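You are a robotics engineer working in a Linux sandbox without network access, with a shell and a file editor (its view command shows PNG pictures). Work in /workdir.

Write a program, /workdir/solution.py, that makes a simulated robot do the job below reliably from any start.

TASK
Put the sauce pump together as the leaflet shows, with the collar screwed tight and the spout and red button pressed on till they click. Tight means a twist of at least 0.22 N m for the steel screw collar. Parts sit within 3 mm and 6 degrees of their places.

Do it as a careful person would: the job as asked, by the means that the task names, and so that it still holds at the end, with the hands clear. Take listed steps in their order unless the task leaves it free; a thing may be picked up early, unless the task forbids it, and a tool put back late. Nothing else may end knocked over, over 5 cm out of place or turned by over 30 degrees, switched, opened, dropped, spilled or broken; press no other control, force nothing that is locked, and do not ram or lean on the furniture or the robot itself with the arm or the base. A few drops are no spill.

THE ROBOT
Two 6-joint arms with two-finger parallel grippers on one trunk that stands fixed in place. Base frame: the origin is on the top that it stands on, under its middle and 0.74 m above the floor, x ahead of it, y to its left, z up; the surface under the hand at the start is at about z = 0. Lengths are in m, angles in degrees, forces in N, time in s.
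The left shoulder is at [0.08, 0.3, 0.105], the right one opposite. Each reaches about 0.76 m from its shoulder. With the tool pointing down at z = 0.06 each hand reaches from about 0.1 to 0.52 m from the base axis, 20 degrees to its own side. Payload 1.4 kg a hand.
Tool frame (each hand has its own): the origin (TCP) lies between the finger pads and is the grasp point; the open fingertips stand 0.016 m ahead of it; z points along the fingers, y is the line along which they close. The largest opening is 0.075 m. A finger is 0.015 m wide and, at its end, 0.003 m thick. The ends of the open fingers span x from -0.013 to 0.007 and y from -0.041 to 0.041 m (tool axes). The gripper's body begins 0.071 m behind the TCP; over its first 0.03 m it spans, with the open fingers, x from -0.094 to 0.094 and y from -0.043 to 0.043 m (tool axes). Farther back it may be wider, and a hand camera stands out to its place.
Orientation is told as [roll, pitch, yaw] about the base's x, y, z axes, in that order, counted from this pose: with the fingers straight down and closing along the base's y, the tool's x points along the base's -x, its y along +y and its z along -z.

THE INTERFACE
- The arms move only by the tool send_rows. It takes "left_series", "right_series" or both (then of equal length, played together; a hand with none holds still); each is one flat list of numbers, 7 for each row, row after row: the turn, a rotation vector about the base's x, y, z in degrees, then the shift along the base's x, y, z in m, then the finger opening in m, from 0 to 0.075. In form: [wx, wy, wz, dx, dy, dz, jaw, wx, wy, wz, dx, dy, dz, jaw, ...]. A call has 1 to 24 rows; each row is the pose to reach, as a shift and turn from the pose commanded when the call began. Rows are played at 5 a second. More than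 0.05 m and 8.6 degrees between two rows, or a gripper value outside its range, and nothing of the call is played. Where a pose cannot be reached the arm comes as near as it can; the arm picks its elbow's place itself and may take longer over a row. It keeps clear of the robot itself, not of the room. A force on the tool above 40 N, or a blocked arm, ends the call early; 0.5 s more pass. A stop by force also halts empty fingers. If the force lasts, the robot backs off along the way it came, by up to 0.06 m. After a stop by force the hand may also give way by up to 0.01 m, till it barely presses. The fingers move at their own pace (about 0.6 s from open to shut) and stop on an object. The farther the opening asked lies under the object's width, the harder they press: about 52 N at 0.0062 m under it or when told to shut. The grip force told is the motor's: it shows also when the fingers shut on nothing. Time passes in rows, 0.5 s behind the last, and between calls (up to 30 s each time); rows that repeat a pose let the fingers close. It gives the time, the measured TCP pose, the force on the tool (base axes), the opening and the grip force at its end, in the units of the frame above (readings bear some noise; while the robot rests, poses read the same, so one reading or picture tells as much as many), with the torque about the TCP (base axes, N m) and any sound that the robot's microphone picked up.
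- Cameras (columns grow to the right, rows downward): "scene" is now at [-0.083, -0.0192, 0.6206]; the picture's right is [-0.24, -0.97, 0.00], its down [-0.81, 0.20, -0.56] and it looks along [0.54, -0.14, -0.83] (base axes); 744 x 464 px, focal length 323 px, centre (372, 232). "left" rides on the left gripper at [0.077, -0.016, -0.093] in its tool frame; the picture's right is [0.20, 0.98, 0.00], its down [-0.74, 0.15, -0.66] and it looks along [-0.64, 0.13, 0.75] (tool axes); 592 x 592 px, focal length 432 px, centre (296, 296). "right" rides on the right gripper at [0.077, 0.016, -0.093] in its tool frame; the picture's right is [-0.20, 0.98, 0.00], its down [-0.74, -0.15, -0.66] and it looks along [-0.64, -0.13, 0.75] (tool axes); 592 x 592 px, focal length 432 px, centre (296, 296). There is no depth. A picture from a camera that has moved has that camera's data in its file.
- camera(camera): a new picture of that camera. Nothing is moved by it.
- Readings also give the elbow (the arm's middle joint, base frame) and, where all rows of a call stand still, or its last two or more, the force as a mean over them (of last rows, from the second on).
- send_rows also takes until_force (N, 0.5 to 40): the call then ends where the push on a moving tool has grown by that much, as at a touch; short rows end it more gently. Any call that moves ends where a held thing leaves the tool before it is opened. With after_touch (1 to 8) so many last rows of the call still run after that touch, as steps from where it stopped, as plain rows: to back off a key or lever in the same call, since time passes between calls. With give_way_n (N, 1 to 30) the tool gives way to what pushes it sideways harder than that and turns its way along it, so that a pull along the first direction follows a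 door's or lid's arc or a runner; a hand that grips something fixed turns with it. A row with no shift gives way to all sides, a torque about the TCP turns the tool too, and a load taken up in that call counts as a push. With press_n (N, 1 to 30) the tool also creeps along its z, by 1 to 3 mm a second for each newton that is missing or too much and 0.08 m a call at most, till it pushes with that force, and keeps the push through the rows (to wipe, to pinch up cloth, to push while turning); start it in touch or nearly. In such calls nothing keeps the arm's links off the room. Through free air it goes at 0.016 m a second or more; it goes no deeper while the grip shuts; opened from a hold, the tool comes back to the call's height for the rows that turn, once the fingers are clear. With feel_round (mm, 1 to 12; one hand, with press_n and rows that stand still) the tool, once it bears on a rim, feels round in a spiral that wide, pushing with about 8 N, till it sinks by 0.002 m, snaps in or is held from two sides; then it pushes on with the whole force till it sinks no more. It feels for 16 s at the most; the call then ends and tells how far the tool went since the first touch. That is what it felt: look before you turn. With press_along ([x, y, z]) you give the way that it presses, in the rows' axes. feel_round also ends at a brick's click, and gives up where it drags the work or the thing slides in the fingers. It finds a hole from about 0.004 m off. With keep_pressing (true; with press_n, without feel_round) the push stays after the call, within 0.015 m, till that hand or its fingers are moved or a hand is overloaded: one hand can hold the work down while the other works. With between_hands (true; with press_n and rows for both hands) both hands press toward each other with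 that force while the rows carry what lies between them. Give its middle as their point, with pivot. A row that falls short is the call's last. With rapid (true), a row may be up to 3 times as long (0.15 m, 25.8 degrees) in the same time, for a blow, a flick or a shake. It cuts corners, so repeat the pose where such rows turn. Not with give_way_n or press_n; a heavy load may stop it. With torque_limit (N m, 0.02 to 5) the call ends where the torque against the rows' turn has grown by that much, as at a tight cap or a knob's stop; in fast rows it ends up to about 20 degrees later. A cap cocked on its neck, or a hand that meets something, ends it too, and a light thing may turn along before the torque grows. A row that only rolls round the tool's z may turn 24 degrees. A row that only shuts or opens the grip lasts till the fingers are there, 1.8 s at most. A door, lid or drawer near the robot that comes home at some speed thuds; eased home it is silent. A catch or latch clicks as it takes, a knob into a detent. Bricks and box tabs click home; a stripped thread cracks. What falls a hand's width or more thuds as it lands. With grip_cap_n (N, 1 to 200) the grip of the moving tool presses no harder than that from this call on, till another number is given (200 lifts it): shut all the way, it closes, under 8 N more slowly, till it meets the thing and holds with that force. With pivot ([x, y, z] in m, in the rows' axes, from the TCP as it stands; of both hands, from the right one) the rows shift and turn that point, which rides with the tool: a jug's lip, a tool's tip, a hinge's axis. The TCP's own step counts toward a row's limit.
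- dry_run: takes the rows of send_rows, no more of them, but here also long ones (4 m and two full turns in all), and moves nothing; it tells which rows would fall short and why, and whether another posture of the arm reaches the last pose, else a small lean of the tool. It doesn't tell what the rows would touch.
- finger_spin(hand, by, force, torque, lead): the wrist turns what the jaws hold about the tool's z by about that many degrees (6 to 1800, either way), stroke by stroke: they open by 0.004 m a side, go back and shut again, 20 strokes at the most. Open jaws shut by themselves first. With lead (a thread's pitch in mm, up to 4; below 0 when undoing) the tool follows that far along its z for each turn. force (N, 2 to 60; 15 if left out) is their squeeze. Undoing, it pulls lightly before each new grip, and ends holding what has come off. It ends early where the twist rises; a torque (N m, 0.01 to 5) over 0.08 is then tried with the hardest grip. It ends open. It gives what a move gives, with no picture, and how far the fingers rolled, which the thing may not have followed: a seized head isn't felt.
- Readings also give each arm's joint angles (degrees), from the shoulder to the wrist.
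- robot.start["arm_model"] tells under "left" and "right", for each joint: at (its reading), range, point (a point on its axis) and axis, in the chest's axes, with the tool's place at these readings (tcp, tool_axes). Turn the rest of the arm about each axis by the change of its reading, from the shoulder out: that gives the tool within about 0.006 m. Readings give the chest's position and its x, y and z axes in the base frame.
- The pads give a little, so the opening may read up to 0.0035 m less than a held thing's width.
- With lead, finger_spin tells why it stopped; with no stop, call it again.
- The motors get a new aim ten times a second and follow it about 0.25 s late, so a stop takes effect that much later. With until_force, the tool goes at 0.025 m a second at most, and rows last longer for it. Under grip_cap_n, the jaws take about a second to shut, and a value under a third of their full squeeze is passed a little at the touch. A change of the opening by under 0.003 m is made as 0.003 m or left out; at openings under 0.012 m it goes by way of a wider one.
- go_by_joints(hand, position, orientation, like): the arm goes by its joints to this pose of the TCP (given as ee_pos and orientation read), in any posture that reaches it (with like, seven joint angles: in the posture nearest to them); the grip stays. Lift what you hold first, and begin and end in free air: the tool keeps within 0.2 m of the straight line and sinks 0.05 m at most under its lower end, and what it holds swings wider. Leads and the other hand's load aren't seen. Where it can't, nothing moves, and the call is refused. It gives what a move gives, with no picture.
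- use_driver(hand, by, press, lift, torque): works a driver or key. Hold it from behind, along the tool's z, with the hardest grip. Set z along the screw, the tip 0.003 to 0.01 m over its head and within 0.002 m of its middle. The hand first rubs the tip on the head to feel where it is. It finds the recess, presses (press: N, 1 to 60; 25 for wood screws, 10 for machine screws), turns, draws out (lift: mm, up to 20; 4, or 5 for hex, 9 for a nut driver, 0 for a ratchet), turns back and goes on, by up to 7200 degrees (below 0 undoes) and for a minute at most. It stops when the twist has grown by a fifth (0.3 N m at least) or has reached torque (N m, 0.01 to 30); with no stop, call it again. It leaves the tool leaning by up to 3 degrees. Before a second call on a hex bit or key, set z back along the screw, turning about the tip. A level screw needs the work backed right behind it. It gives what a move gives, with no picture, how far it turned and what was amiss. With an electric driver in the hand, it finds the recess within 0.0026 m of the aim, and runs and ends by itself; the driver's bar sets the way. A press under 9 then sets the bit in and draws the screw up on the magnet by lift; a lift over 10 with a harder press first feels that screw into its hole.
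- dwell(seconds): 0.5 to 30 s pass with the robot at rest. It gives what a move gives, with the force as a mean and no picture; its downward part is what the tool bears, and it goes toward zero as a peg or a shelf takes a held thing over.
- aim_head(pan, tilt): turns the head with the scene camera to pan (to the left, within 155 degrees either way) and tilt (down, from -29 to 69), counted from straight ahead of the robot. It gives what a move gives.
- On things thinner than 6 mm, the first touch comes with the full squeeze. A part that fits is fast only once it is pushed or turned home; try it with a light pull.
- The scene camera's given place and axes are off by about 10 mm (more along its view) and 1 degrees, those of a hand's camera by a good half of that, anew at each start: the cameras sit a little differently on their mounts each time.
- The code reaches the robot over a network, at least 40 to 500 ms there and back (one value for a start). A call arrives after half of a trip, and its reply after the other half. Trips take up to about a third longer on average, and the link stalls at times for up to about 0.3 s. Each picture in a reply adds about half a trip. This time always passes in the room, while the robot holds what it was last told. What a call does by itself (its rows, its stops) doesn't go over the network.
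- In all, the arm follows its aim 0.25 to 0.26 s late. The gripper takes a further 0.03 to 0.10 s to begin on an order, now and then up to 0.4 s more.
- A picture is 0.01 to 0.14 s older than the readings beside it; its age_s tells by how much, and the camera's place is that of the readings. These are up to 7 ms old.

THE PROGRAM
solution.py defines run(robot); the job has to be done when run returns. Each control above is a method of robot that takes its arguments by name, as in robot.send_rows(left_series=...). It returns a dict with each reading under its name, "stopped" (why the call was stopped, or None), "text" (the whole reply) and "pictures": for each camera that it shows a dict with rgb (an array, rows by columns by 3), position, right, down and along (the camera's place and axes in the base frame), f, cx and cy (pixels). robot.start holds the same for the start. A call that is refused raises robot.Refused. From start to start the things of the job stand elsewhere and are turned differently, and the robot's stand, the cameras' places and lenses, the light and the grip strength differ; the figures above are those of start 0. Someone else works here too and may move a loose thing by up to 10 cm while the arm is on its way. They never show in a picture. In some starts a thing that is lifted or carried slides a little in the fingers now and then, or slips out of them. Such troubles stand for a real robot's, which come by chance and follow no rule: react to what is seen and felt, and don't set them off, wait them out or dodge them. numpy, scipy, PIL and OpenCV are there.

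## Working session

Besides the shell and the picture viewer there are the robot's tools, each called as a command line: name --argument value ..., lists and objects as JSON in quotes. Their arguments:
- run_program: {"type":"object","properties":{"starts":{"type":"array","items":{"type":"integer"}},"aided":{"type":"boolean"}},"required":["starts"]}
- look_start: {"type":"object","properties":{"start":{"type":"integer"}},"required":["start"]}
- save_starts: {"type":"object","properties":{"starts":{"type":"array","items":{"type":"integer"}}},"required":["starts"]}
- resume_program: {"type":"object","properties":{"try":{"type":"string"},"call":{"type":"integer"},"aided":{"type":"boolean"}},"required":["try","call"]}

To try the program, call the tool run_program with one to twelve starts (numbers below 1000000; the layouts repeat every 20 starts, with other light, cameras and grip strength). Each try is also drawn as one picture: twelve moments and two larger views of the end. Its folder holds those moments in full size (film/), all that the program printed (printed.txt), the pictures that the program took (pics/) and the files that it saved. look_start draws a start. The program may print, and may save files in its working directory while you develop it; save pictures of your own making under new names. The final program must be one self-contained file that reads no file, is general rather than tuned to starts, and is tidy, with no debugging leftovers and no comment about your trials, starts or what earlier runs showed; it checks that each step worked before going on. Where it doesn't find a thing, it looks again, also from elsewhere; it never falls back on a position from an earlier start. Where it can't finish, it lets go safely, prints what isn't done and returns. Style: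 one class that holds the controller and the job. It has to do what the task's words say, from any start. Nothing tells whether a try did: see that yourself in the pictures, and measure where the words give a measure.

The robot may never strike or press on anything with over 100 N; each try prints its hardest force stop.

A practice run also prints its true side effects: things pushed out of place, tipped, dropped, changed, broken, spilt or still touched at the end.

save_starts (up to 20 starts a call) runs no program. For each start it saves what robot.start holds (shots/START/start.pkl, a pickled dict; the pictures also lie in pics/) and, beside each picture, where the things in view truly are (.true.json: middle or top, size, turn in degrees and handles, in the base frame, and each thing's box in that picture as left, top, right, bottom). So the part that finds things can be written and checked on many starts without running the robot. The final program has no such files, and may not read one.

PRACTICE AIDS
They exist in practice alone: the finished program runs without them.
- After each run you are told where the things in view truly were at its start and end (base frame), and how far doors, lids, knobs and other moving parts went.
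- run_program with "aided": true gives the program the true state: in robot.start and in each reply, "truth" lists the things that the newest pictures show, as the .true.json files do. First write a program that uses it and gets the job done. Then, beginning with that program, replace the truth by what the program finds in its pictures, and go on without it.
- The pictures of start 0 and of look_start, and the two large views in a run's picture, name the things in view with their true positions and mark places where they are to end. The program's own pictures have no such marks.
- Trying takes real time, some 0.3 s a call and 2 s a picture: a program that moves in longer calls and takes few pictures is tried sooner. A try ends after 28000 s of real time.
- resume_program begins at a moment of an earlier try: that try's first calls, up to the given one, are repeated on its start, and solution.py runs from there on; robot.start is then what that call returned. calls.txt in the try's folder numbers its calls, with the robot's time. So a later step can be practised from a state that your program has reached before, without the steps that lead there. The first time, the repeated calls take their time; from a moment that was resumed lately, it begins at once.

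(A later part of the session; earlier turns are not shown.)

```bash
cd /workdir; cat > tr.py <<'E'
import json
def truth(i):
    th={}
    for c in ['scene','left','right']:
        for t in json.load(open(f'/workdir/shots/{i}/pics/000_{c}.true.json'))['things']:
            th.setdefault(t['name'].split()[-1],t)
    return th
E
python3 -c "
from tr import truth
for n in ['board','leaflet','jar','lid','barrel','ball','spring','piston','collar','spout','button']:
    print('--',n)
    s=[]
    for i in range(20):
        t=truth(i).get(n)
        s.append(f'{i}:'+('-' if t is None else '%.3f %.3f %.3f y%d t%d'%(*t['centre'],t['yaw'],t['tilt'])))
    for k in range(0,20,4): print(' | '.join(s[k:k+4]))
"
```

```text
-- board
0:0.338 -0.114 0.006 y-90 t0 | 1:0.288 -0.118 0.006 y-90 t0 | 2:0.342 0.106 0.006 y-90 t0 | 3:0.287 -0.049 0.006 y-90 t0
4:0.340 -0.010 0.006 y-90 t0 | 5:0.338 0.006 0.006 y-88 t0 | 6:0.290 -0.010 0.006 y-90 t0 | 7:0.290 -0.110 0.006 y-90 t0
8:0.290 -0.060 0.006 y-90 t0 | 9:0.340 -0.010 0.006 y-90 t0 | 10:0.340 -0.010 0.006 y-90 t0 | 11:0.336 -0.080 0.006 y-90 t0
12:0.293 -0.071 0.006 y-88 t0 | 13:0.332 -0.023 0.006 y-87 t0 | 14:0.304 -0.045 0.006 y-89 t0 | 15:0.336 0.047 0.006 y-87 t0
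16:0.340 -0.060 0.006 y-90 t0 | 17:0.290 -0.010 0.006 y-90 t0 | 18:0.340 -0.010 0.006 y-90 t0 | 19:0.340 -0.110 0.006 y-90 t0
-- leaflet
0:0.618 -0.100 0.133 y-92 t0 | 1:0.566 -0.081 0.133 y-88 t0 | 2:0.608 0.101 0.133 y-94 t0 | 3:0.565 -0.121 0.133 y-88 t0
4:0.616 -0.003 0.133 y-89 t0 | 5:0.611 -0.045 0.133 y-90 t0 | 6:0.560 -0.010 0.133 y-90 t0 | 7:0.567 -0.100 0.133 y-93 t0
8:0.546 0.023 0.133 y-86 t0 | 9:0.604 -0.022 0.133 y-92 t0 | 10:0.610 -0.010 0.133 y-90 t0 | 11:0.609 -0.065 0.133 y-88 t0
12:0.560 -0.060 0.133 y-90 t0 | 13:0.601 0.081 0.133 y-88 t0 | 14:0.559 0.024 0.133 y-89 t0 | 15:0.600 0.036 0.133 y-90 t0
16:0.611 0.070 0.133 y-84 t0 | 17:0.551 0.010 0.133 y-88 t0 | 18:0.617 0.016 0.133 y-91 t0 | 19:0.610 -0.110 0.133 y-90 t0
-- jar
0:0.308 -0.114 0.068 y-90 t0 | 1:0.141 -0.074 0.066 y9 t10 | 2:0.284 0.116 0.068 y-153 t0 | 3:0.138 -0.020 0.066 y-33 t9
4:0.257 -0.053 0.068 y20 t0 | 5:0.221 0.039 0.068 y-96 t0 | 6:0.381 -0.237 0.068 y-178 t0 | 7:0.179 -0.092 0.068 y-175 t0
8:0.144 -0.034 0.066 y46 t9 | 9:0.279 -0.129 0.068 y-155 t0 | 10:0.310 -0.010 0.068 y-90 t0 | 11:0.215 -0.038 0.068 y101 t0
12:0.219 -0.047 0.068 y-162 t0 | 13:0.211 0.011 0.068 y109 t0 | 14:0.223 -0.048 0.068 y-89 t0 | 15:0.249 -0.023 0.068 y-16 t0
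16:0.322 -0.080 0.068 y-52 t0 | 17:0.178 -0.012 0.068 y-90 t0 | 18:0.324 -0.021 0.068 y-100 t0 | 19:0.212 -0.070 0.068 y30 t0
-- lid
0:0.354 0.025 0.029 y87 t0 | 1:0.350 0.060 0.029 y-72 t0 | 2:0.415 0.298 0.029 y88 t0 | 3:0.363 0.108 0.029 y-109 t0
4:0.436 0.195 0.029 y179 t0 | 5:0.406 0.172 0.029 y-164 t0 | 6:0.335 0.155 0.029 y-90 t0 | 7:0.358 0.046 0.029 y-84 t0
8:0.335 0.105 0.029 y-90 t0 | 9:0.401 0.158 0.029 y158 t0 | 10:0.424 0.192 0.029 y-107 t0 | 11:0.390 -0.072 0.029 y95 t0
12:0.393 0.083 0.029 y-87 t0 | 13:0.396 -0.132 0.029 y-164 t0 | 14:0.345 0.122 0.029 y-89 t0 | 15:0.358 0.223 0.029 y179 t0
16:0.396 0.087 0.029 y158 t0 | 17:0.332 0.130 0.029 y-11 t0 | 18:0.431 0.159 0.029 y-100 t0 | 19:0.419 0.095 0.029 y-143 t0
-- barrel
0:0.454 0.253 0.065 y-28 t0 | 1:0.301 0.225 0.065 y-32 t0 | 2:0.323 0.252 0.065 y-106 t0 | 3:0.209 0.194 0.065 y92 t0
4:0.156 0.151 0.017 y-80 t88 | 5:0.366 0.373 0.065 y-64 t0 | 6:0.395 0.325 0.065 y-24 t0 | 7:0.328 0.166 0.065 y-55 t0
8:0.178 0.179 0.065 y-28 t0 | 9:0.452 0.285 0.065 y146 t0 | 10:0.448 0.306 0.065 y61 t0 | 11:0.349 0.162 0.065 y38 t0
12:0.343 0.293 0.065 y-53 t0 | 13:0.491 0.274 0.048 y168 t41 | 14:0.287 0.227 0.065 y-168 t0 | 15:0.347 0.392 0.065 y-145 t0
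16:0.401 0.294 0.065 y-69 t0 | 17:0.479 0.310 0.017 y-80 t88 | 18:0.309 0.207 0.065 y-93 t0 | 19:0.153 0.065 0.017 y-111 t88
-- ball
0:0.262 0.036 0.030 y-90 t0 | 1:0.212 0.032 0.030 y-90 t0 | 2:0.267 0.256 0.030 y-90 t0 | 3:0.212 0.100 0.030 y-90 t0
4:0.265 0.140 0.030 y-90 t0 | 5:0.259 0.154 0.030 y-88 t0 | 6:0.215 0.140 0.030 y-90 t0 | 7:0.215 0.040 0.030 y-90 t0
8:0.215 0.090 0.030 y-90 t0 | 9:0.265 0.140 0.030 y-90 t0 | 10:0.265 0.140 0.030 y-90 t0 | 11:0.261 0.070 0.030 y-90 t0
12:0.213 0.076 0.030 y-88 t0 | 13:0.251 0.123 0.030 y-87 t0 | 14:0.225 0.104 0.030 y-89 t0 | 15:0.255 0.194 0.030 y-87 t0
16:0.265 0.090 0.030 y-90 t0 | 17:0.215 0.140 0.030 y-90 t0 | 18:0.265 0.140 0.030 y-90 t0 | 19:0.265 0.040 0.030 y-90 t0
-- spring
0:0.496 0.176 0.011 y-80 t90 | 1:0.213 0.099 0.040 y-5 t0 | 2:0.426 0.459 0.040 y127 t0 | 3:0.409 0.244 0.040 y-105 t0
4:0.342 0.216 0.040 y-125 t0 | 5:0.426 0.357 0.040 y96 t0 | 6:0.320 0.367 0.040 y-167 t0 | 7:0.458 0.155 0.011 y-90 t90
8:0.281 0.316 0.040 y-54 t0 | 9:0.177 0.192 0.011 y87 t90 | 10:0.214 0.070 0.040 y158 t0 | 11:0.401 0.259 0.040 y-178 t0
12:0.258 0.157 0.040 y-154 t0 | 13:0.351 0.321 0.040 y126 t0 | 14:0.220 0.164 0.040 y73 t0 | 15:0.444 0.396 0.040 y49 t0
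16:0.215 0.134 0.040 y18 t0 | 17:0.290 0.364 0.040 y-157 t0 | 18:0.506 0.257 0.011 y-90 t90 | 19:0.369 0.304 0.011 y-180 t90
-- piston
0:0.483 -0.309 0.040 y-179 t0 | 1:0.394 -0.072 0.052 y-177 t0 | 2:0.427 0.097 0.052 y-20 t0 | 3:0.336 -0.117 0.052 y-175 t0
4:0.340 0.107 0.052 y-114 t0 | 5:0.510 -0.152 0.034 y26 t50 | 6:0.389 -0.009 0.052 y-79 t0 | 7:0.460 -0.069 0.031 y-128 t58
8:0.328 -0.214 0.052 y-95 t0 | 9:0.465 0.058 0.052 y-103 t0 | 10:0.455 0.041 0.052 y158 t0 | 11:0.449 -0.232 0.052 y69 t0
12:0.395 -0.014 0.052 y-44 t0 | 13:0.376 0.047 0.052 y-37 t0 | 14:0.329 -0.241 0.052 y-111 t0 | 15:0.404 0.100 0.052 y-31 t0
16:0.440 -0.181 0.052 y-54 t0 | 17:0.348 -0.049 0.052 y-122 t0 | 18:0.340 -0.137 0.052 y-138 t0 | 19:0.425 -0.151 0.052 y175 t0
-- collar
0:0.315 -0.211 0.025 y91 t0 | 1:0.163 -0.252 0.025 y-90 t0 | 2:0.371 -0.197 0.025 y61 t0 | 3:0.373 -0.292 0.025 y-151 t0
4:0.453 -0.270 0.025 y143 t0 | 5:0.366 -0.238 0.025 y167 t0 | 6:0.148 -0.045 0.021 y92 t22 | 7:0.303 -0.437 0.025 y20 t0
8:0.398 -0.324 0.025 y144 t0 | 9:0.196 0.008 0.021 y141 t20 | 10:0.375 -0.233 0.025 y19 t0 | 11:0.464 -0.353 0.025 y59 t0
12:0.322 -0.369 0.025 y108 t0 | 13:0.447 -0.299 0.025 y-25 t0 | 14:0.381 -0.312 0.025 y-135 t0 | 15:0.286 -0.149 0.025 y-40 t0
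16:0.370 -0.391 0.025 y122 t0 | 17:0.375 -0.294 0.025 y70 t0 | 18:0.396 -0.291 0.025 y-167 t0 | 19:0.430 -0.403 0.025 y-173 t0
-- spout
0:- | 1:0.187 -0.370 0.029 y128 t0 | 2:0.286 -0.160 0.029 y165 t0 | 3:0.189 -0.309 0.029 y106 t0
4:0.263 -0.268 0.029 y83 t0 | 5:0.236 -0.255 0.029 y116 t0 | 6:0.281 -0.368 0.029 y5 t0 | 7:-
8:0.292 -0.390 0.029 y56 t0 | 9:0.231 -0.341 0.029 y-11 t0 | 10:0.319 -0.377 0.029 y-26 t0 | 11:0.325 -0.419 0.029 y71 t0
12:- | 13:0.313 -0.284 0.029 y-167 t0 | 14:0.185 -0.338 0.029 y-130 t0 | 15:0.310 -0.241 0.029 y-62 t0
16:0.173 -0.338 0.020 y-115 t15 | 17:0.212 -0.272 0.029 y100 t0 | 18:0.334 -0.251 0.029 y174 t0 | 19:0.238 -0.388 0.029 y92 t0
-- button
0:0.201 -0.178 0.016 y123 t32 | 1:0.411 -0.353 0.020 y-112 t0 | 2:0.467 -0.180 0.020 y-108 t0 | 3:0.218 -0.151 0.020 y-112 t0
4:0.224 -0.210 0.020 y86 t0 | 5:0.227 -0.113 0.020 y99 t0 | 6:0.215 0.193 0.020 y179 t0 | 7:0.152 -0.214 0.016 y140 t30
8:0.278 -0.023 0.020 y29 t0 | 9:0.345 -0.282 0.020 y166 t0 | 10:0.224 -0.137 0.020 y-34 t0 | 11:0.222 -0.304 0.020 y-112 t0
12:0.422 -0.328 0.020 y-53 t0 | 13:0.244 -0.144 0.020 y30 t0 | 14:0.191 -0.152 0.020 y-68 t0 | 15:0.206 -0.132 0.016 y88 t30
16:0.203 -0.161 0.016 y31 t31 | 17:0.153 0.163 0.016 y72 t32 | 18:0.233 -0.136 0.020 y88 t0 | 19:0.363 -0.443 0.020 y77 t0
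```

View /workdir/v/sc4.png

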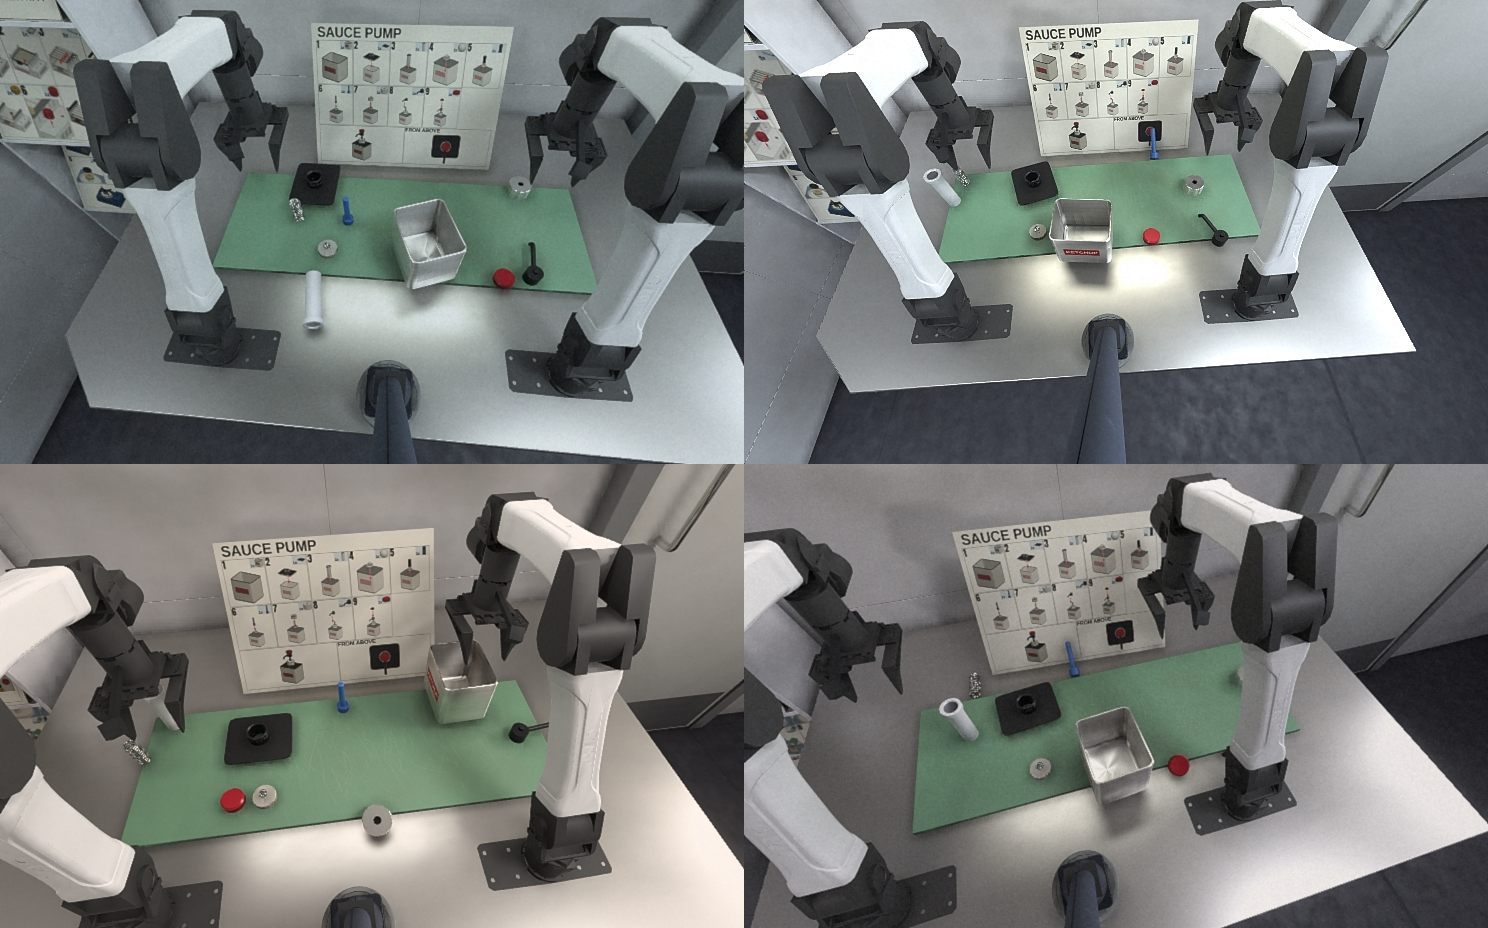

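View /workdir/v/sc8.png

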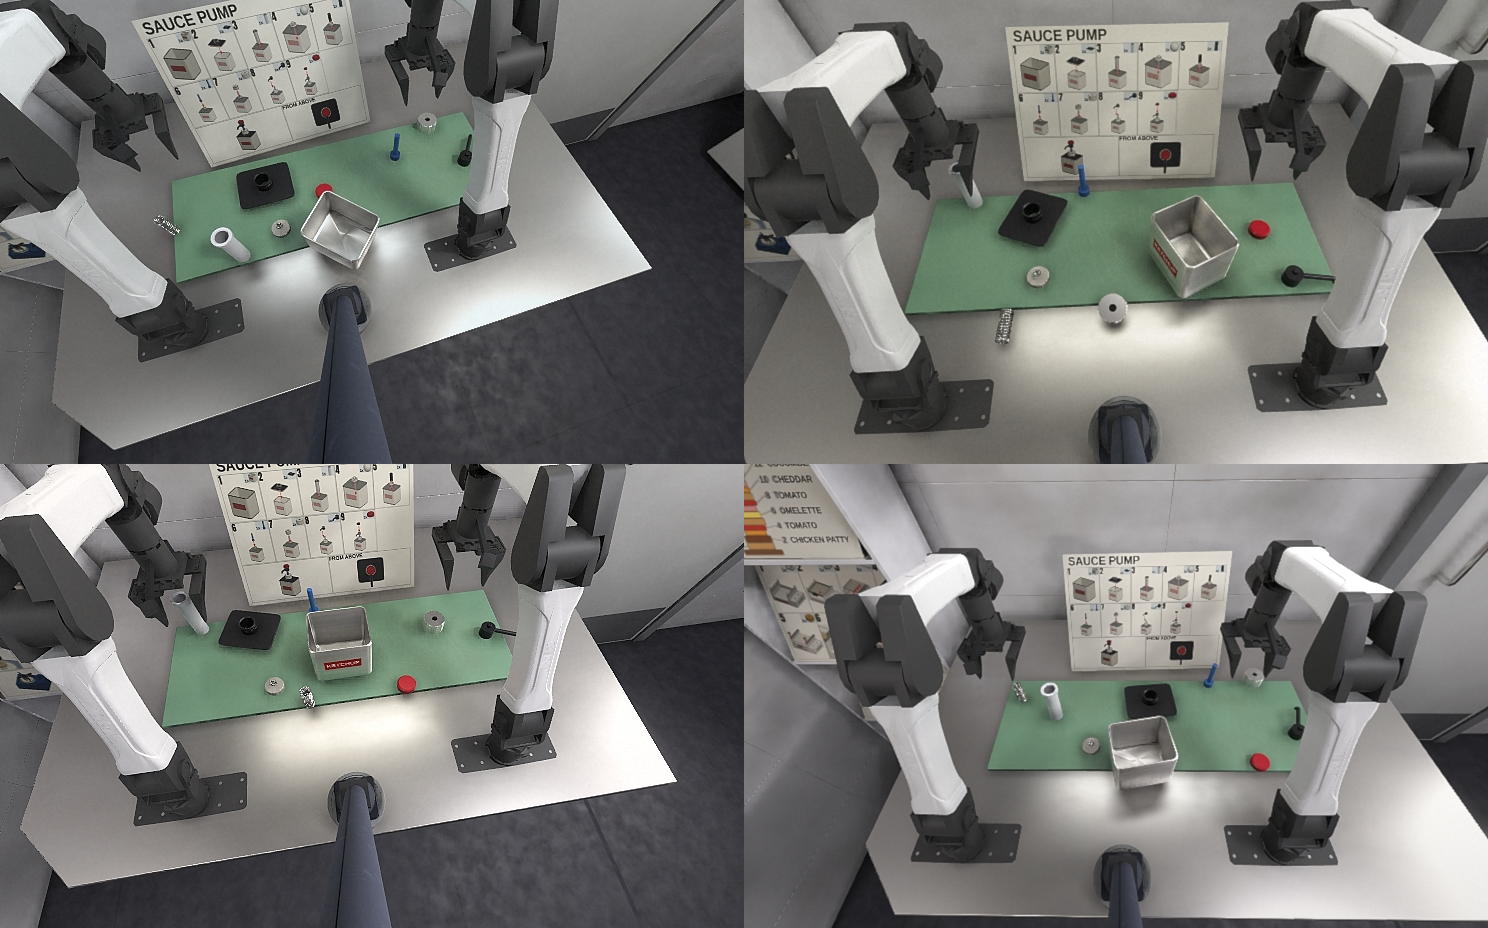

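View /workdir/v/sc12.png

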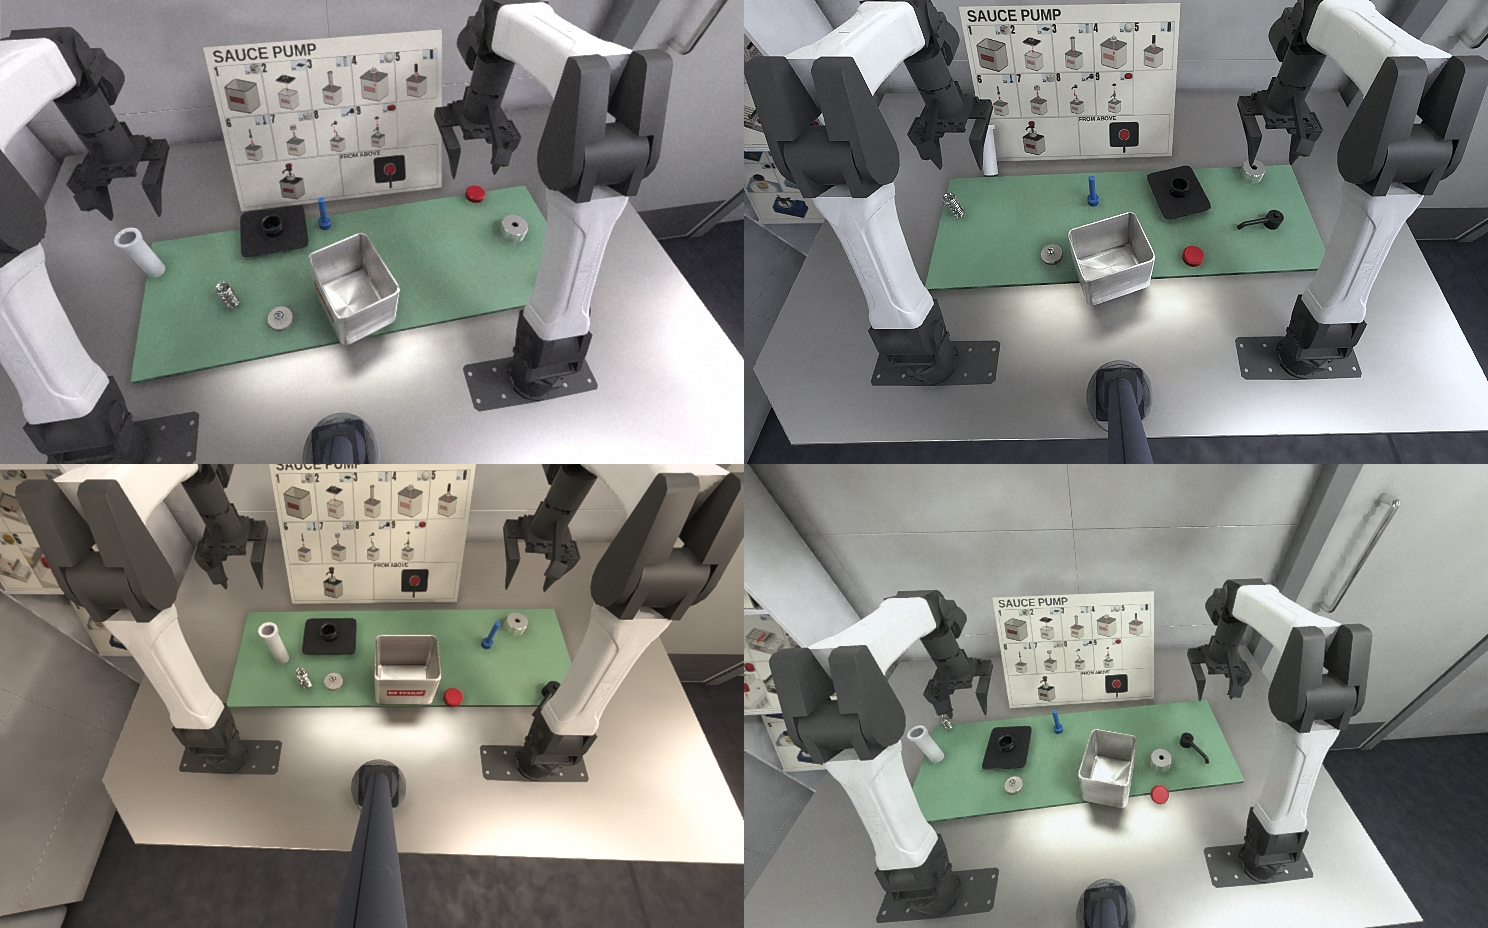

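View /workdir/v/sc16.png

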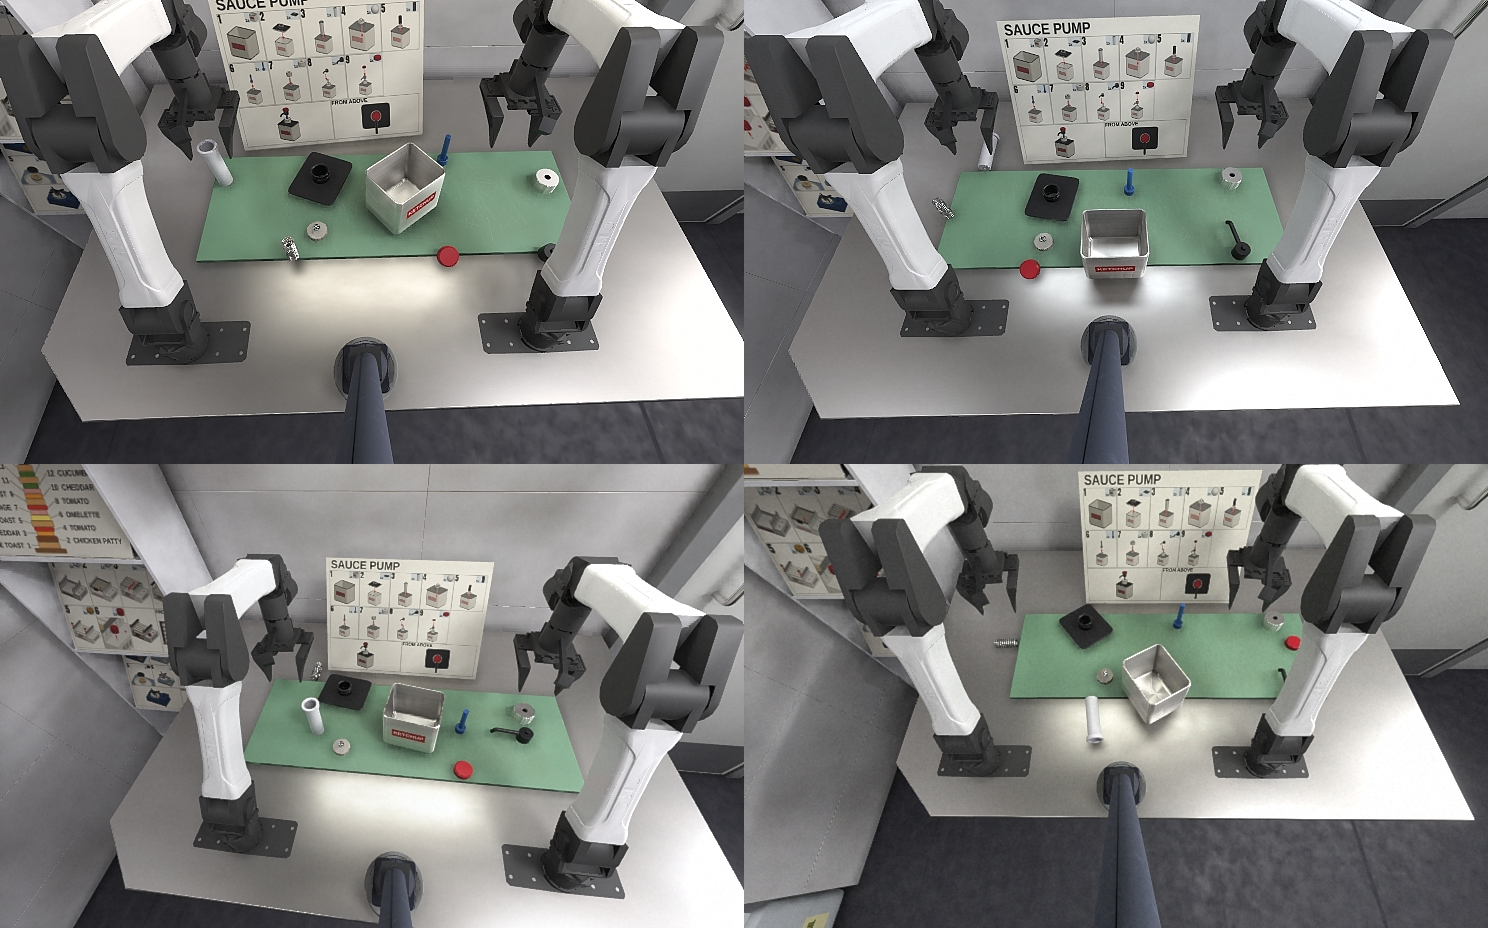

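```bash
cd /workdir; cat > kin.py <<'E'
import numpy as np, pickle
from scipy.spatial.transform import Rotation as Rot
from scipy.optimize import least_squares
IDX=[0,1,3,4,5,6]
class Arm:
    def __init__(s,m,chest=(0,0,0.105)):
        s.at=np.array(m['at'])[IDX]; s.rng=np.array(m['range'])[IDX]
        s.pt=np.array(m['point'])[IDX]+chest; s.ax=np.array(m['axis'])[IDX]; s.ax/=np.linalg.norm(s.ax,axis=1)[:,None]
        s.tcp=np.array(m['tcp'])+chest; s.R=Rot.from_matrix(np.array(m['tool_axes']).T).as_matrix()
    def fk(s,q,all=False):
        R=np.eye(3); t=np.zeros(3); pts=[]; axs=[]
        for i in range(6):
            pts.append(R@s.pt[i]+t); axs.append(R@s.ax[i])
            r=Rot.from_rotvec(s.ax[i]*np.radians(q[i]-s.at[i])).as_matrix()
            t=t+R@(s.pt[i]-r@s.pt[i]); R=R@r
        if all: return R@s.tcp+t,R@s.R,np.array(pts),np.array(axs)
        return R@s.tcp+t,R@s.R
    def ik(s,p,R,q0=None):
        def f(q):
            a,b=s.fk(q); return np.r_[(a-p)*1000,np.degrees(Rot.from_matrix(b@R.T).as_rotvec())*3]
        r=least_squares(f,s.at if q0 is None else q0,bounds=(s.rng[:,0],s.rng[:,1]))
        return r.x,np.linalg.norm(r.fun)
E
python3 -c "
from kin import *
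for i in (0,1,7):
  s=pickle.load(open(f'shots/{i}/start.pkl','rb')); print(s['chest position'],s['chest axes'],s['head pan, tilt'],s['pictures']['scene']['position'],s['pictures']['scene']['f'],s['pictures']['left']['f'],s['pictures']['right']['f'],s['left_ee_pos'],s['right_ee_pos'])
s=pickle.load(open('shots/0/start.pkl','rb'))
A=Arm(s['arm_model']['left'])
p,R,pts,ax=A.fk([0,0,90,0,90,0],True)
np.set_printoptions(precision=4,suppress=True)
print(p,R,pts,ax,sep='\n')
R0=np.diag([-1.,1,-1])
print('min outward lean by radius (cols) and z (rows)')
rs=[.15,.2,.25,.3,.35,.4,.45,.5,.55]
print('    ',rs)
for z in [0.02,.06,.1,.13,.15,.17,.19,.21,.23,.25,.28]:
    o=[]
    for r in rs:
        ok=[]
        for lean in list(range(-40,91,5)):
            R=Rot.from_euler('y',-lean,degrees=True).as_matrix()@R0
            q,e=A.ik(np.array([.06+r,.3,z]),R)
            if e<1: ok.append(lean)
        o.append('%3d..%2d'%(min(ok),max(ok)) if ok else '   -   ')
    print(z,*o)
"
```

```text
[0.0001, -0.0, 0.105] [[1.0, 0.0, 0.0], [0.0, 1.0, 0.0], [0.0, 0.0, 1.0]] [-14.0, 56.1] [-0.083  -0.0192  0.6206] 322.8 431.8 431.8 [0.3924, 0.2966, 0.1154] [0.3991, -0.2966, 0.119]
[-0.0, -0.0, 0.1049] [[1.0, 0.0, 0.0], [0.0, 1.0, 0.0], [0.0, 0.0, 1.0]] [-9.5, 59.7] [-0.0865 -0.0124  0.6159] 356.3 431.8 431.8 [0.3982, 0.2961, 0.1239] [0.3991, -0.2961, 0.1091]
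[0.0001, -0.0001, 0.1049] [[1.0, 0.0, 0.0], [0.0, 1.0, 0.0], [0.0, 0.0, 1.0]] [-15.9, 54.5] [-0.0817 -0.0223  0.6229] 332.3 431.8 431.8 [0.397, 0.2965, 0.1208] [0.3969, -0.2969, 0.1266]
[0.5653 0.3    0.3849]
[[ 0.  0.  1.]
 [-0.  1. -0.]
 [-1. -0.  0.]]
[[0.06   0.3    0.0641]
 [0.08   0.2999 0.105 ]
 [0.08   0.3    0.369 ]
 [0.325  0.2999 0.429 ]
 [0.399  0.3    0.4684]
 [0.4343 0.3    0.429 ]]
[[ 0.  0. -1.]
 [-0.  1.  0.]
 [-0.  1. -0.]
 [-0.  1.  0.]
 [-0. -0.  1.]
 [-1.  0. -0.]]
min outward lean by radius (cols) and z (rows)
     [0.15, 0.2, 0.25, 0.3, 0.35, 0.4, 0.45, 0.5, 0.55]
0.02 -40..50 -40..55 -35..60 -25..65 -20..80 -10..80   0..85  10..90  20..90
0.06 -40..55 -35..65 -30..65 -20..75 -15..85  -5..85   5..90  15..90  25..90
0.1 -30..75 -25..70 -20..75 -15..80  -5..90   0..90  10..90  20..90  30..90
0.13 -15..75 -15..75 -10..85  -5..85   0..90   5..90  10..90  20..90  30..90
0.15  -5..75  -5..75  -5..90   0..90   5..90  10..90  15..90  25..90  35..90
0.17   0..75   0..80   0..90   0..90   5..90  10..90  20..90  25..90  35..90
0.19  10..75   5..85   5..90   5..90  10..90  15..90  20..90  30..90  40..90
0.21  15..75  10..85  10..90  10..90  15..90  20..90  25..90  35..90  40..90
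0.23  20..80  15..90  15..90  15..90  20..90  20..90  30..90  35..90  45..90
0.25  30..85  20..90  20..90  20..90  20..90  25..90  30..90  40..90  50..90
0.28  35..90  30..90  25..90  25..90  30..90  30..90  35..90  45..90  55..90
```

```bash
cd /workdir; cat > solution.py <<'E'
import numpy as np, time, os, sys
from scipy.spatial.transform import Rotation as Rot
R0=np.diag([-1.,1,-1])
def rpy(R): return Rot.from_matrix(R@R0.T).as_euler('xyz',degrees=True)
def tool(az,lean,roll=0):
    return Rot.from_euler('z',az,degrees=True).as_matrix()@Rot.from_euler('y',-lean,degrees=True).as_matrix()@Rot.from_euler('z',roll,degrees=True).as_matrix()@R0
def run(robot):
    print(os.getcwd(), os.listdir('.'), sys.version, [m for m in dir(robot) if not m.startswith('_')])
    r=robot.send_rows(left_series=[0,0,0,0,0,0.04,0.075],right_series=[0,0,0,0,0,0.04,0.075])
    print(r['text']); print(r.keys(), r['pictures'].keys()); print(r.get('truth'))
    def go(h,p,R):
        t=time.time()
        try:
            r=robot.go_by_joints(hand=h,position=list(map(float,p)),orientation=list(map(float,rpy(R))))
        except robot.Refused as e:
            print('refused',e); return
        print('go',h,p,rpy(R).round(1),'->',r['t'],r[h+'_ee_pos'],r[h+'_orientation'],r[h+'_contact_force'],r['stopped'],time.time()-t)
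        return r
    r=go('right',[0.3,-0.2,0.22],tool(20,25)); print(r['text'])
    r=robot.camera(camera='right'); print(r['text'], r.keys())
    r=robot.dry_run(right_series=[0,20,0,0,0,0.1,0.075]); print(r['text'],r.keys())
    go('right',[0.42,-0.12,0.2],tool(10,75)); robot.camera(camera='right')
    go('right',[0.42,-0.04,0.2],tool(30,80)); robot.camera(camera='right')
    go('right',[0.36,-0.23,0.08],tool(10,10)); robot.camera(camera='right')
    go('right',[0.36,-0.23,0.08],tool(10,60)); robot.camera(camera='right')
    go('right',[0.31,-0.38,0.09],tool(-15,10)); robot.camera(camera='right')
    go('right',[0.31,-0.38,0.09],tool(-15,60)); robot.camera(camera='right')
    go('right',[0.22,-0.14,0.08],tool(45,10)); robot.camera(camera='right')
    go('right',[0.29,-0.04,0.19],tool(45,20)); robot.camera(camera='right')
    go('right',[0.3,-0.3,0.2],tool(0,20))
    go('left',[0.42,0.3,0.16],tool(0,15)); robot.camera(camera='left')
    go('left',[0.41,0.2,0.09],tool(-15,10)); robot.camera(camera='left')
    go('left',[0.41,0.2,0.09],tool(-15,60)); robot.camera(camera='left')
    go('left',[0.26,0.14,0.08],tool(-40,10)); robot.camera(camera='left')
    go('left',[0.21,0.07,0.11],tool(-55,10)); robot.camera(camera='left')
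    go('left',[0.41,0.07,0.14],tool(-35,40)); robot.camera(camera='left')
    r=robot.camera(camera='scene')
    r=robot.aim_head(pan=0,tilt=60); print(r['text'],r['pictures'].keys())
E
```

```text
(no output)
```

run_program --starts '[10]' --aided true

```text
start 10: the program ran to its end; ended at 23 s after 35 calls; force stops 1, the hardest at 40 N; side effects: pump jar is still touched; picture: runs/002_start10/film.png
truly, at the start (base frame, m): steel pump jar middle [0.31, -0.01, 0.068], turned -90.0 degrees; black pump lid middle [0.424, 0.192, 0.029], turned -107.0 degrees; white pump barrel middle [0.448, 0.306, 0.065], turned 61.0 degrees; steel valve ball middle [0.265, 0.14, 0.03], turned -90.0 degrees; steel spring middle [0.214, 0.07, 0.04], turned 158.0 degrees; blue piston middle [0.455, 0.041, 0.052], turned 158.0 degrees; steel screw collar middle [0.375, -0.233, 0.025], turned 19.0 degrees; black pump spout middle [0.319, -0.377, 0.029], turned -26.0 degrees; red push button middle [0.224, -0.137, 0.02], turned -34.0 degrees; ball rest middle [0.265, 0.14, 0.018], turned -90.0 degrees; green prep board middle [0.34, -0.01, 0.006], turned -90.0 degrees; sauce pump leaflet middle [0.61, -0.01, 0.133], turned -90.0 degrees
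truly, at the end (base frame, m): steel pump jar middle [0.403, -0.014, 0.084], turned -105.0 degrees; black pump lid middle [0.424, 0.192, 0.029], turned -107.0 degrees; white pump barrel middle [0.489, 0.292, 0.025], turned 66.0 degrees; steel valve ball middle [0.265, 0.14, 0.03], turned -90.0 degrees; steel spring middle [0.214, 0.07, 0.04], turned 158.0 degrees; blue piston middle [0.455, 0.041, 0.052], turned 158.0 degrees; steel screw collar middle [0.375, -0.233, 0.025], turned 19.0 degrees; black pump spout middle [0.319, -0.377, 0.029], turned -26.0 degrees; red push button middle [0.224, -0.137, 0.02], turned -34.0 degrees; green prep board middle [0.34, -0.01, 0.006], turned -90.0 degrees; ball rest middle [0.265, 0.14, 0.018], turned -90.0 degrees; sauce pump leaflet middle [0.61, -0.01, 0.133], turned -90.0 degrees
.5, 9.6] [0.9, 1.1, 1.4] None 1.0086784362792969
go right [0.31, -0.38, 0.09] [ -0. -10. -15.] -> 8.5 [0.3098, -0.3809, 0.0895] [-0.3, -10.4, -14.9] [-0.7, 0.7, -0.8] None 1.0637531280517578
go right [0.31, -0.38, 0.09] [  0. -60. -15.] -> 9.9 [0.3103, -0.3798, 0.0897] [-0.2, -59.5, -14.8] [0.3, -1.5, 1.1] None 1.1005911827087402
go right [0.22, -0.14, 0.08] [  0. -10.  45.] -> 11.5 [0.2195, -0.1389, 0.0796] [0.4, -10.7, 44.9] [-0.5, -0.7, 1.0] None 2.110400915145874
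go right [0.29, -0.04, 0.19] [ -0. -20.  45.] -> 12.9 [0.29, -0.0394, 0.1901] [0.2, -20.5, 44.9] [-0.9, -0.3, -1.7] None 1.21262788772583
go right [0.3, -0.3, 0.2] [  0. -20.   0.] -> 14.3 [0.3022, -0.3005, 0.1997] [-0.2, -20.1, 0.2] [2.4, 0.0, 1.5] None 1.2106297016143799
go left [0.42, 0.3, 0.16] [  0. -15.   0.] -> 15.2 [0.4199, 0.2986, 0.1591] [-0.3, -14.7, -0.1] [-2.8, -0.2, -1.3] None 0.7673583030700684
go left [0.41, 0.2, 0.09] [ -0. -10. -15.] -> 16.3 [0.4212, 0.2542, 0.1317] [0.8, -13.4, -7.4] [0.8, -0.2, 1.2] stopped (left hand): the force on the tool passed its limit at 40 N (the readings are from after the stop); the commanded pose is now the measured one 1.1707637310028076
go left [0.41, 0.2, 0.09] [  0. -60. -15.] -> 17.9 [0.4111, 0.2004, 0.0899] [0.0, -60.1, -14.9] [2.6, 0.2, 0.5] None 2.6139261722564697
go left [0.26, 0.14, 0.08] [  0. -10. -40.] -> 19.2 [0.2598, 0.1413, 0.0796] [0.0, -10.1, -39.8] [-1.2, 0.5, -0.7] None 1.2264289855957031
go left [0.21, 0.07, 0.11] [  0. -10. -55.] -> 20.2 [0.2108, 0.0696, 0.1098] [-0.4, -10.3, -54.8] [0.4, -2.3, 1.1] None 0.943577766418457
go left [0.41, 0.07, 0.14] [  0. -40. -35.] -> 21.4 [0.402, 0.0628, 0.1435] [-3.4, -39.8, -34.5] [-2.0, -1.2, 1.8] None 1.9157743453979492
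t: 22.8
left_ee_pos: [0.4026, 0.0627, 0.1438]
left_orientation: [-3.2, -40.0, -34.7]
left_contact_force: [-1.4, -0.1, 1.8]
left_wrist_torque: [-0.05, 0.09, -0.11]
left_width: 0.0751
left_grasp_force: 0.0
left_joint angles: [33.2, 5.3, 0.0, 101.2, 33.6, 85.8, -1.2]
left_elbow: [0.0972, 0.276, 0.368]
right_ee_pos: [0.3024, -0.3, 0.1994]
right_orientation: [-0.3, -20.1, 0.3]
right_contact_force: [-0.2, -0.7, -0.5]
right_wrist_torque: [-0.01, 0.02, -0.03]
right_width: 0.0751
right_grasp_force: 0.0
right_joint angles: [0.2, -12.8, 0.0, 98.6, 74.1, 90.3, -0.1]
right_elbow: [0.0211, -0.3001, 0.362]
chest position: [-0.0001, 0.0, 0.1051]
chest axes: [[1.0, 0.0, 0.0], [0.0, 1.0, 0.0], [0.0, 0.0, 1.0]]
head pan, tilt: [0.0, 60.0]
stops so far: 1, the hardest at 40 N dict_keys([])
```

```bash
cd /workdir; ls runs/002_start10 runs/002_start10/pics | head -70; head -c 7000 runs/002_start10/printed.txt; head -20 runs/002_start10/calls.txt
```

```text
runs/002_start10:
calls.txt
film
film.png
pics
printed.txt
solution.py

runs/002_start10/pics:
000_left.json
000_left.png
000_right.json
000_right.png
000_scene.json
000_scene.png
003_right.json
003_right.png
006_right.json
006_right.png
008_right.json
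008_right.png
011_right.json
011_right.png
013_right.json
013_right.png
015_right.json
015_right.png
017_right.json
017_right.png
020_right.json
020_right.png
022_right.json
022_right.png
025_left.json
025_left.png
027_left.json
027_left.png
030_left.json
030_left.png
032_left.json
032_left.png
034_left.json
034_left.png
036_left.json
036_left.png
037_scene.json
037_scene.png
/workdir/runs/002_start10 ['.link', 'solution.py', 'printed.txt', 'pics'] 3.13.15 (main, Aug  5 2026, 12:25:43) [GCC 15.3.0] ['Refused', 'start']
t: 0.8
left_ee_pos: [0.3983, 0.2962, 0.151]
left_orientation: [-0.3, -0.1, 0.0]
left_contact_force: [2.5, -0.6, 1.9]
left_wrist_torque: [0.01, 0.02, -0.02]
left_width: 0.0751
left_grasp_force: 0.1
left_joint angles: [0.4, 25.8, 0.0, 66.9, 87.3, 89.7, 0.5]
left_elbow: [0.1951, 0.299, 0.3432]
right_ee_pos: [0.401, -0.2962, 0.1448]
right_orientation: [0.4, 0.4, 0.0]
right_contact_force: [-0.5, 0.0, -0.7]
right_wrist_torque: [-0.01, -0.05, -0.02]
right_width: 0.0751
right_grasp_force: 0.1
right_joint angles: [0.4, 26.6, 0.0, 67.1, 86.7, 89.6, 0.4]
right_elbow: [0.198, -0.2991, 0.3409]
right hand out of reach, approached as far as the arm can: row 1 (row 1: joint 4 at its end (1 is at the shoulder); short by 0.012 m and 0.0 degrees)
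left joints allow a turn about the tool's z of: [120.0, -120.0]
right joints allow a turn about the tool's z of: [120.0, -120.0]
chest position: [-0.0001, 0.0, 0.1051]
chest axes: [[1.0, 0.0, 0.0], [0.0, 1.0, 0.0], [0.0, 0.0, 1.0]]
head pan, tilt: [-8.6, 62.5]
dict_keys(['stopped', 'text', 't', 'left_ee_pos', 'left_orientation', 'left_contact_force', 'left_wrist_torque', 'left_width', 'left_grasp_force', 'left_joint angles', 'left_elbow', 'right_ee_pos', 'right_orientation', 'right_contact_force', 'right_wrist_torque', 'right_width', 'right_grasp_force', 'right_joint angles', 'right_elbow', 'right hand out of reach, approached as far as the arm can', "left joints allow a turn about the tool's z of", "right joints allow a turn about the tool's z of", 'chest position', 'chest axes', 'head pan, tilt', 'truth', 'pictures']) dict_keys([])
[{'name': 'steel pump jar', 'centre': [0.31, -0.01, 0.068], 'size': [0.12, 0.1, 0.112], 'yaw': -90.0, 'tilt': 0, 'foot_top_z': [0.012, 0.124]}, {'name': 'black pump lid', 'centre': [0.424, 0.192, 0.029], 'size': [0.124, 0.104, 0.034], 'yaw': -107.0, 'tilt': 0, 'foot_top_z': [0.012, 0.046]}, {'name': 'white pump barrel', 'centre': [0.448, 0.306, 0.065], 'size': [0.038, 0.038, 0.105], 'yaw': 61.0, 'tilt': 0, 'foot_top_z': [0.012, 0.117]}, {'name': 'steel valve ball', 'centre': [0.265, 0.14, 0.03], 'size': [0.016, 0.016, 0.016], 'yaw': -90.0, 'tilt': 0, 'foot_top_z': [0.022, 0.038]}, {'name': 'steel spring', 'centre': [0.214, 0.07, 0.04], 'size': [0.024, 0.024, 0.055], 'yaw': 158.0, 'tilt': 0, 'foot_top_z': [0.012, 0.067]}, {'name': 'blue piston', 'centre': [0.455, 0.041, 0.052], 'size': [0.024, 0.024, 0.08], 'yaw': 158.0, 'tilt': 0, 'foot_top_z': [0.012, 0.092]}, {'name': 'steel screw collar', 'centre': [0.375, -0.233, 0.025], 'size': [0.049,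 0.049, 0.026], 'yaw': 19.0, 'tilt': 0, 'foot_top_z': [0.012, 0.038]}, {'name': 'black pump spout', 'centre': [0.319, -0.377, 0.029], 'size': [0.032, 0.094, 0.034], 'yaw': -26.0, 'tilt': 0, 'foot_top_z': [0.012, 0.046]}, {'name': 'red push button', 'centre': [0.224, -0.137, 0.02], 'size': [0.04, 0.04, 0.015], 'yaw': -34.0, 'tilt': 0, 'foot_top_z': [0.012, 0.027]}, {'name': 'ball rest', 'centre': [0.265, 0.14, 0.018], 'size': [0.04, 0.04, 0.011], 'yaw': -90.0, 'tilt': 0, 'foot_top_z': [0.012, 0.023]}, {'name': 'green prep board', 'centre': [0.34, -0.01, 0.006], 'size': [0.76, 0.26, 0.012], 'yaw': -90.0, 'tilt': 0, 'foot_top_z': [0.0, 0.012]}, {'name': 'sauce pump leaflet', 'centre': [0.61, -0.01, 0.133], 'size': [0.42, 0.193, 0.265], 'yaw': -90.0, 'tilt': 0, 'foot_top_z': [0.0, 0.265]}]
go right [0.3, -0.2, 0.22] [  0. -25.  20.] -> 2.0 [0.2999, -0.1998, 0.2188] [0.3, -24.4, 20.0] [1.9, 0.9, 2.7] None 0.8824117183685303
t: 2.0
left_ee_pos: [0.3981, 0.2957, 0.1509]
left_orientation: [-0.3, 0.0, -0.1]
left_contact_force: [-0.1, 0.2, 0.0]
left_wrist_torque: [0.0, -0.03, -0.03]
left_width: 0.0751
left_grasp_force: 0.0
left_joint angles: [0.5, 25.8, 0.0, 66.9, 87.3, 89.7, 0.4]
left_elbow: [0.1951, 0.299, 0.3432]
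right_ee_pos: [0.2999, -0.1998, 0.2188]
right_orientation: [0.3, -24.4, 20.0]
right_contact_force: [1.9, 0.9, 2.7]
right_wrist_torque: [0.01, 0.09, -0.01]
right_width: 0.0751
right_grasp_force: 0.0
right_joint angles: [22.8, -11.8, 0.0, 94.1, 73.3, 90.8, 2.6]
right_elbow: [0.0281, -0.3131, 0.3631]
chest position: [-0.0001, 0.0, 0.1051]
chest axes: [[1.0, 0.0, 0.0], [0.0, 1.0, 0.0], [0.0, 0.0, 1.0]]
head pan, tilt: [-8.6, 62.5]
taken dict_keys(['stopped', 'text', 'taken', 'truth', 'pictures'])
right hand would fall short: row 1 (row 1: joint 4 at its end (1 is at the shoulder); short by 0.066 m and 14.0 degrees; no clear posture reaches the last pose from here; it does with the tool turned by [10.0, -28.0, -4.0] degrees about the base axes) dict_keys(['stopped', 'text', 'right hand would fall short', 'truth', 'pictures'])
go right [0.42, -0.12, 0.2] [ -0. -75.  10.] -> 3.4 [0.4219, -0.1201, 0.2001] [-0.9, -74.7, 11.1] [0.7, 0.8, 0.6] None 0.9220418930053711
go right [0.42, -0.04, 0.2] [  0. -80.  30.] -> 4.4 [0.4196, -0.0421, 0.1988] [0.9, -79.6, 28.6] [0.9, 0.5, 1.0] None 0.6222102642059326
go right [0.36, -0.23, 0.08] [ -0. -10.  10.] -> 5.7 [0.3594, -0.231, 0.0802] [-0.1, -10.4, 10.4] [-0.3, 0.3, -0.9] None 1.0593717098236084
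go right [0.36, -0.23, 0.08] [  0. -60.  10.] -> 7.2 [0.3604, -0.23, 0.0788] [0.5, -59.5, 9.6] [0.9, 1.1, 1.4] None 1.0086784362792969
go right [0.31, -0.38, 0.09] [ -0. -10. -15.] -> 8.5 [0.3098, -0.3809, 0.0895] [-0.3, -10.4, -14.9] [-0.7, 0.7, -0.8] None 1.0637531280517578
go right [0.31, -0.38, 0.09] [  0. -60. -15.] -> 9.9 [0.3103, -0.3798, 0.0897] [-0.2, -59.5, -14.8] [0.3, -1.5, 1.1] None 1.1005911827087402
go right [0.22, -0.14, 0.08] [  0. -10.  45.] -> 11.5 [0.2195, -0.1389, 0.0796] [0.4, -10.7, 44.9] [-0.5, -0.7, 1.0] None 2.110400915145874
go right [0.29, -0.04, 0.19] [ -0. -20.  45.] -> 12.9 [0.29, -0.0394, 0.1901] [0.2, -20.5, 44.9] [-0.9, -0.3, -1.7] None 1.21262788772583
go right [0.3, -0.3, 0.2] [  0. -20.   0.] -> 14.3 [0.3022, -0.3005, 0.1997] [-0.2, -20.1, 0.2] [2.4, 0.0, 1.5] None 1.2106297016143799
go left [0.42, 0.3, 0.16] [  0. -15.   0.] -> 15.2 [0.4199, 0.2986, 0.1591] [-0.3, -14.7, -0.1] [-2.8, -0.2, -1.3] None 0.7673583030700684
go left [0.41, 0.2, 0.09] [ -0. -10. -15.] -> 16.3 [0.4212, 0.2542, 0.1317] [0.8, -13.4, -7.4] [0.8, -0.2, 1.2] stopped (left hand): the force on the tool passed its limit at 40 N (the readings are from after the stop); the commanded pose is now the measured one 1.1707637310028076
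go left [0.41, 0.2, 0.09] [  0. -60. -15.] -> 17.9 [0.4111, 0.2004, 0.0899] [0.0, -60.1, -14.9] [2.6, 0.2, 0.5] None 2.6139261722564697
go left [0.26, 0.14, 0.08] [  0. -10. -40.] -> 19.2 [0.2598, 0.1413, 0.0796] [0.0, -10.1, -39.8] [-1.2, 0.5, -0.7] None 1.2264289855957031
go left [0.21, 0.07, 0.11] [  0. -10. -55.] -> 20.2 [0.2108, 0.0696, 0.1098] [-0.4, -10.3, -54.8] [0.4, -2.3, 1.1] None 0.943577766418457
go left [0.41, 0.07, 0.14] [  0. -40. -35.] -> 21.4 [0.402, 0.0628, 0.1435] [-3.4, -39.8, -34.5] [-2.0, -1.2, 1.8] None 1.9157743453979492
t: 22.8
left_ee_pos: [0.4026, 0.0627,1 0.8 s send_rows
2 2.0 s go_by_joints
3 2.0 s camera
4 2.1 s dry_run
5 3.4 s go_by_joints
6 3.5 s camera
7 4.4 s go_by_joints
8 4.4 s camera
9 5.7 s go_by_joints
10 5.8 s camera
11 7.2 s go_by_joints
12 7.2 s camera
13 8.5 s go_by_joints
14 8.6 s camera
15 9.9 s go_by_joints
16 10.0 s camera
17 11.5 s go_by_joints
18 11.6 s camera
19 12.9 s go_by_joints
20 12.9 s camera
```

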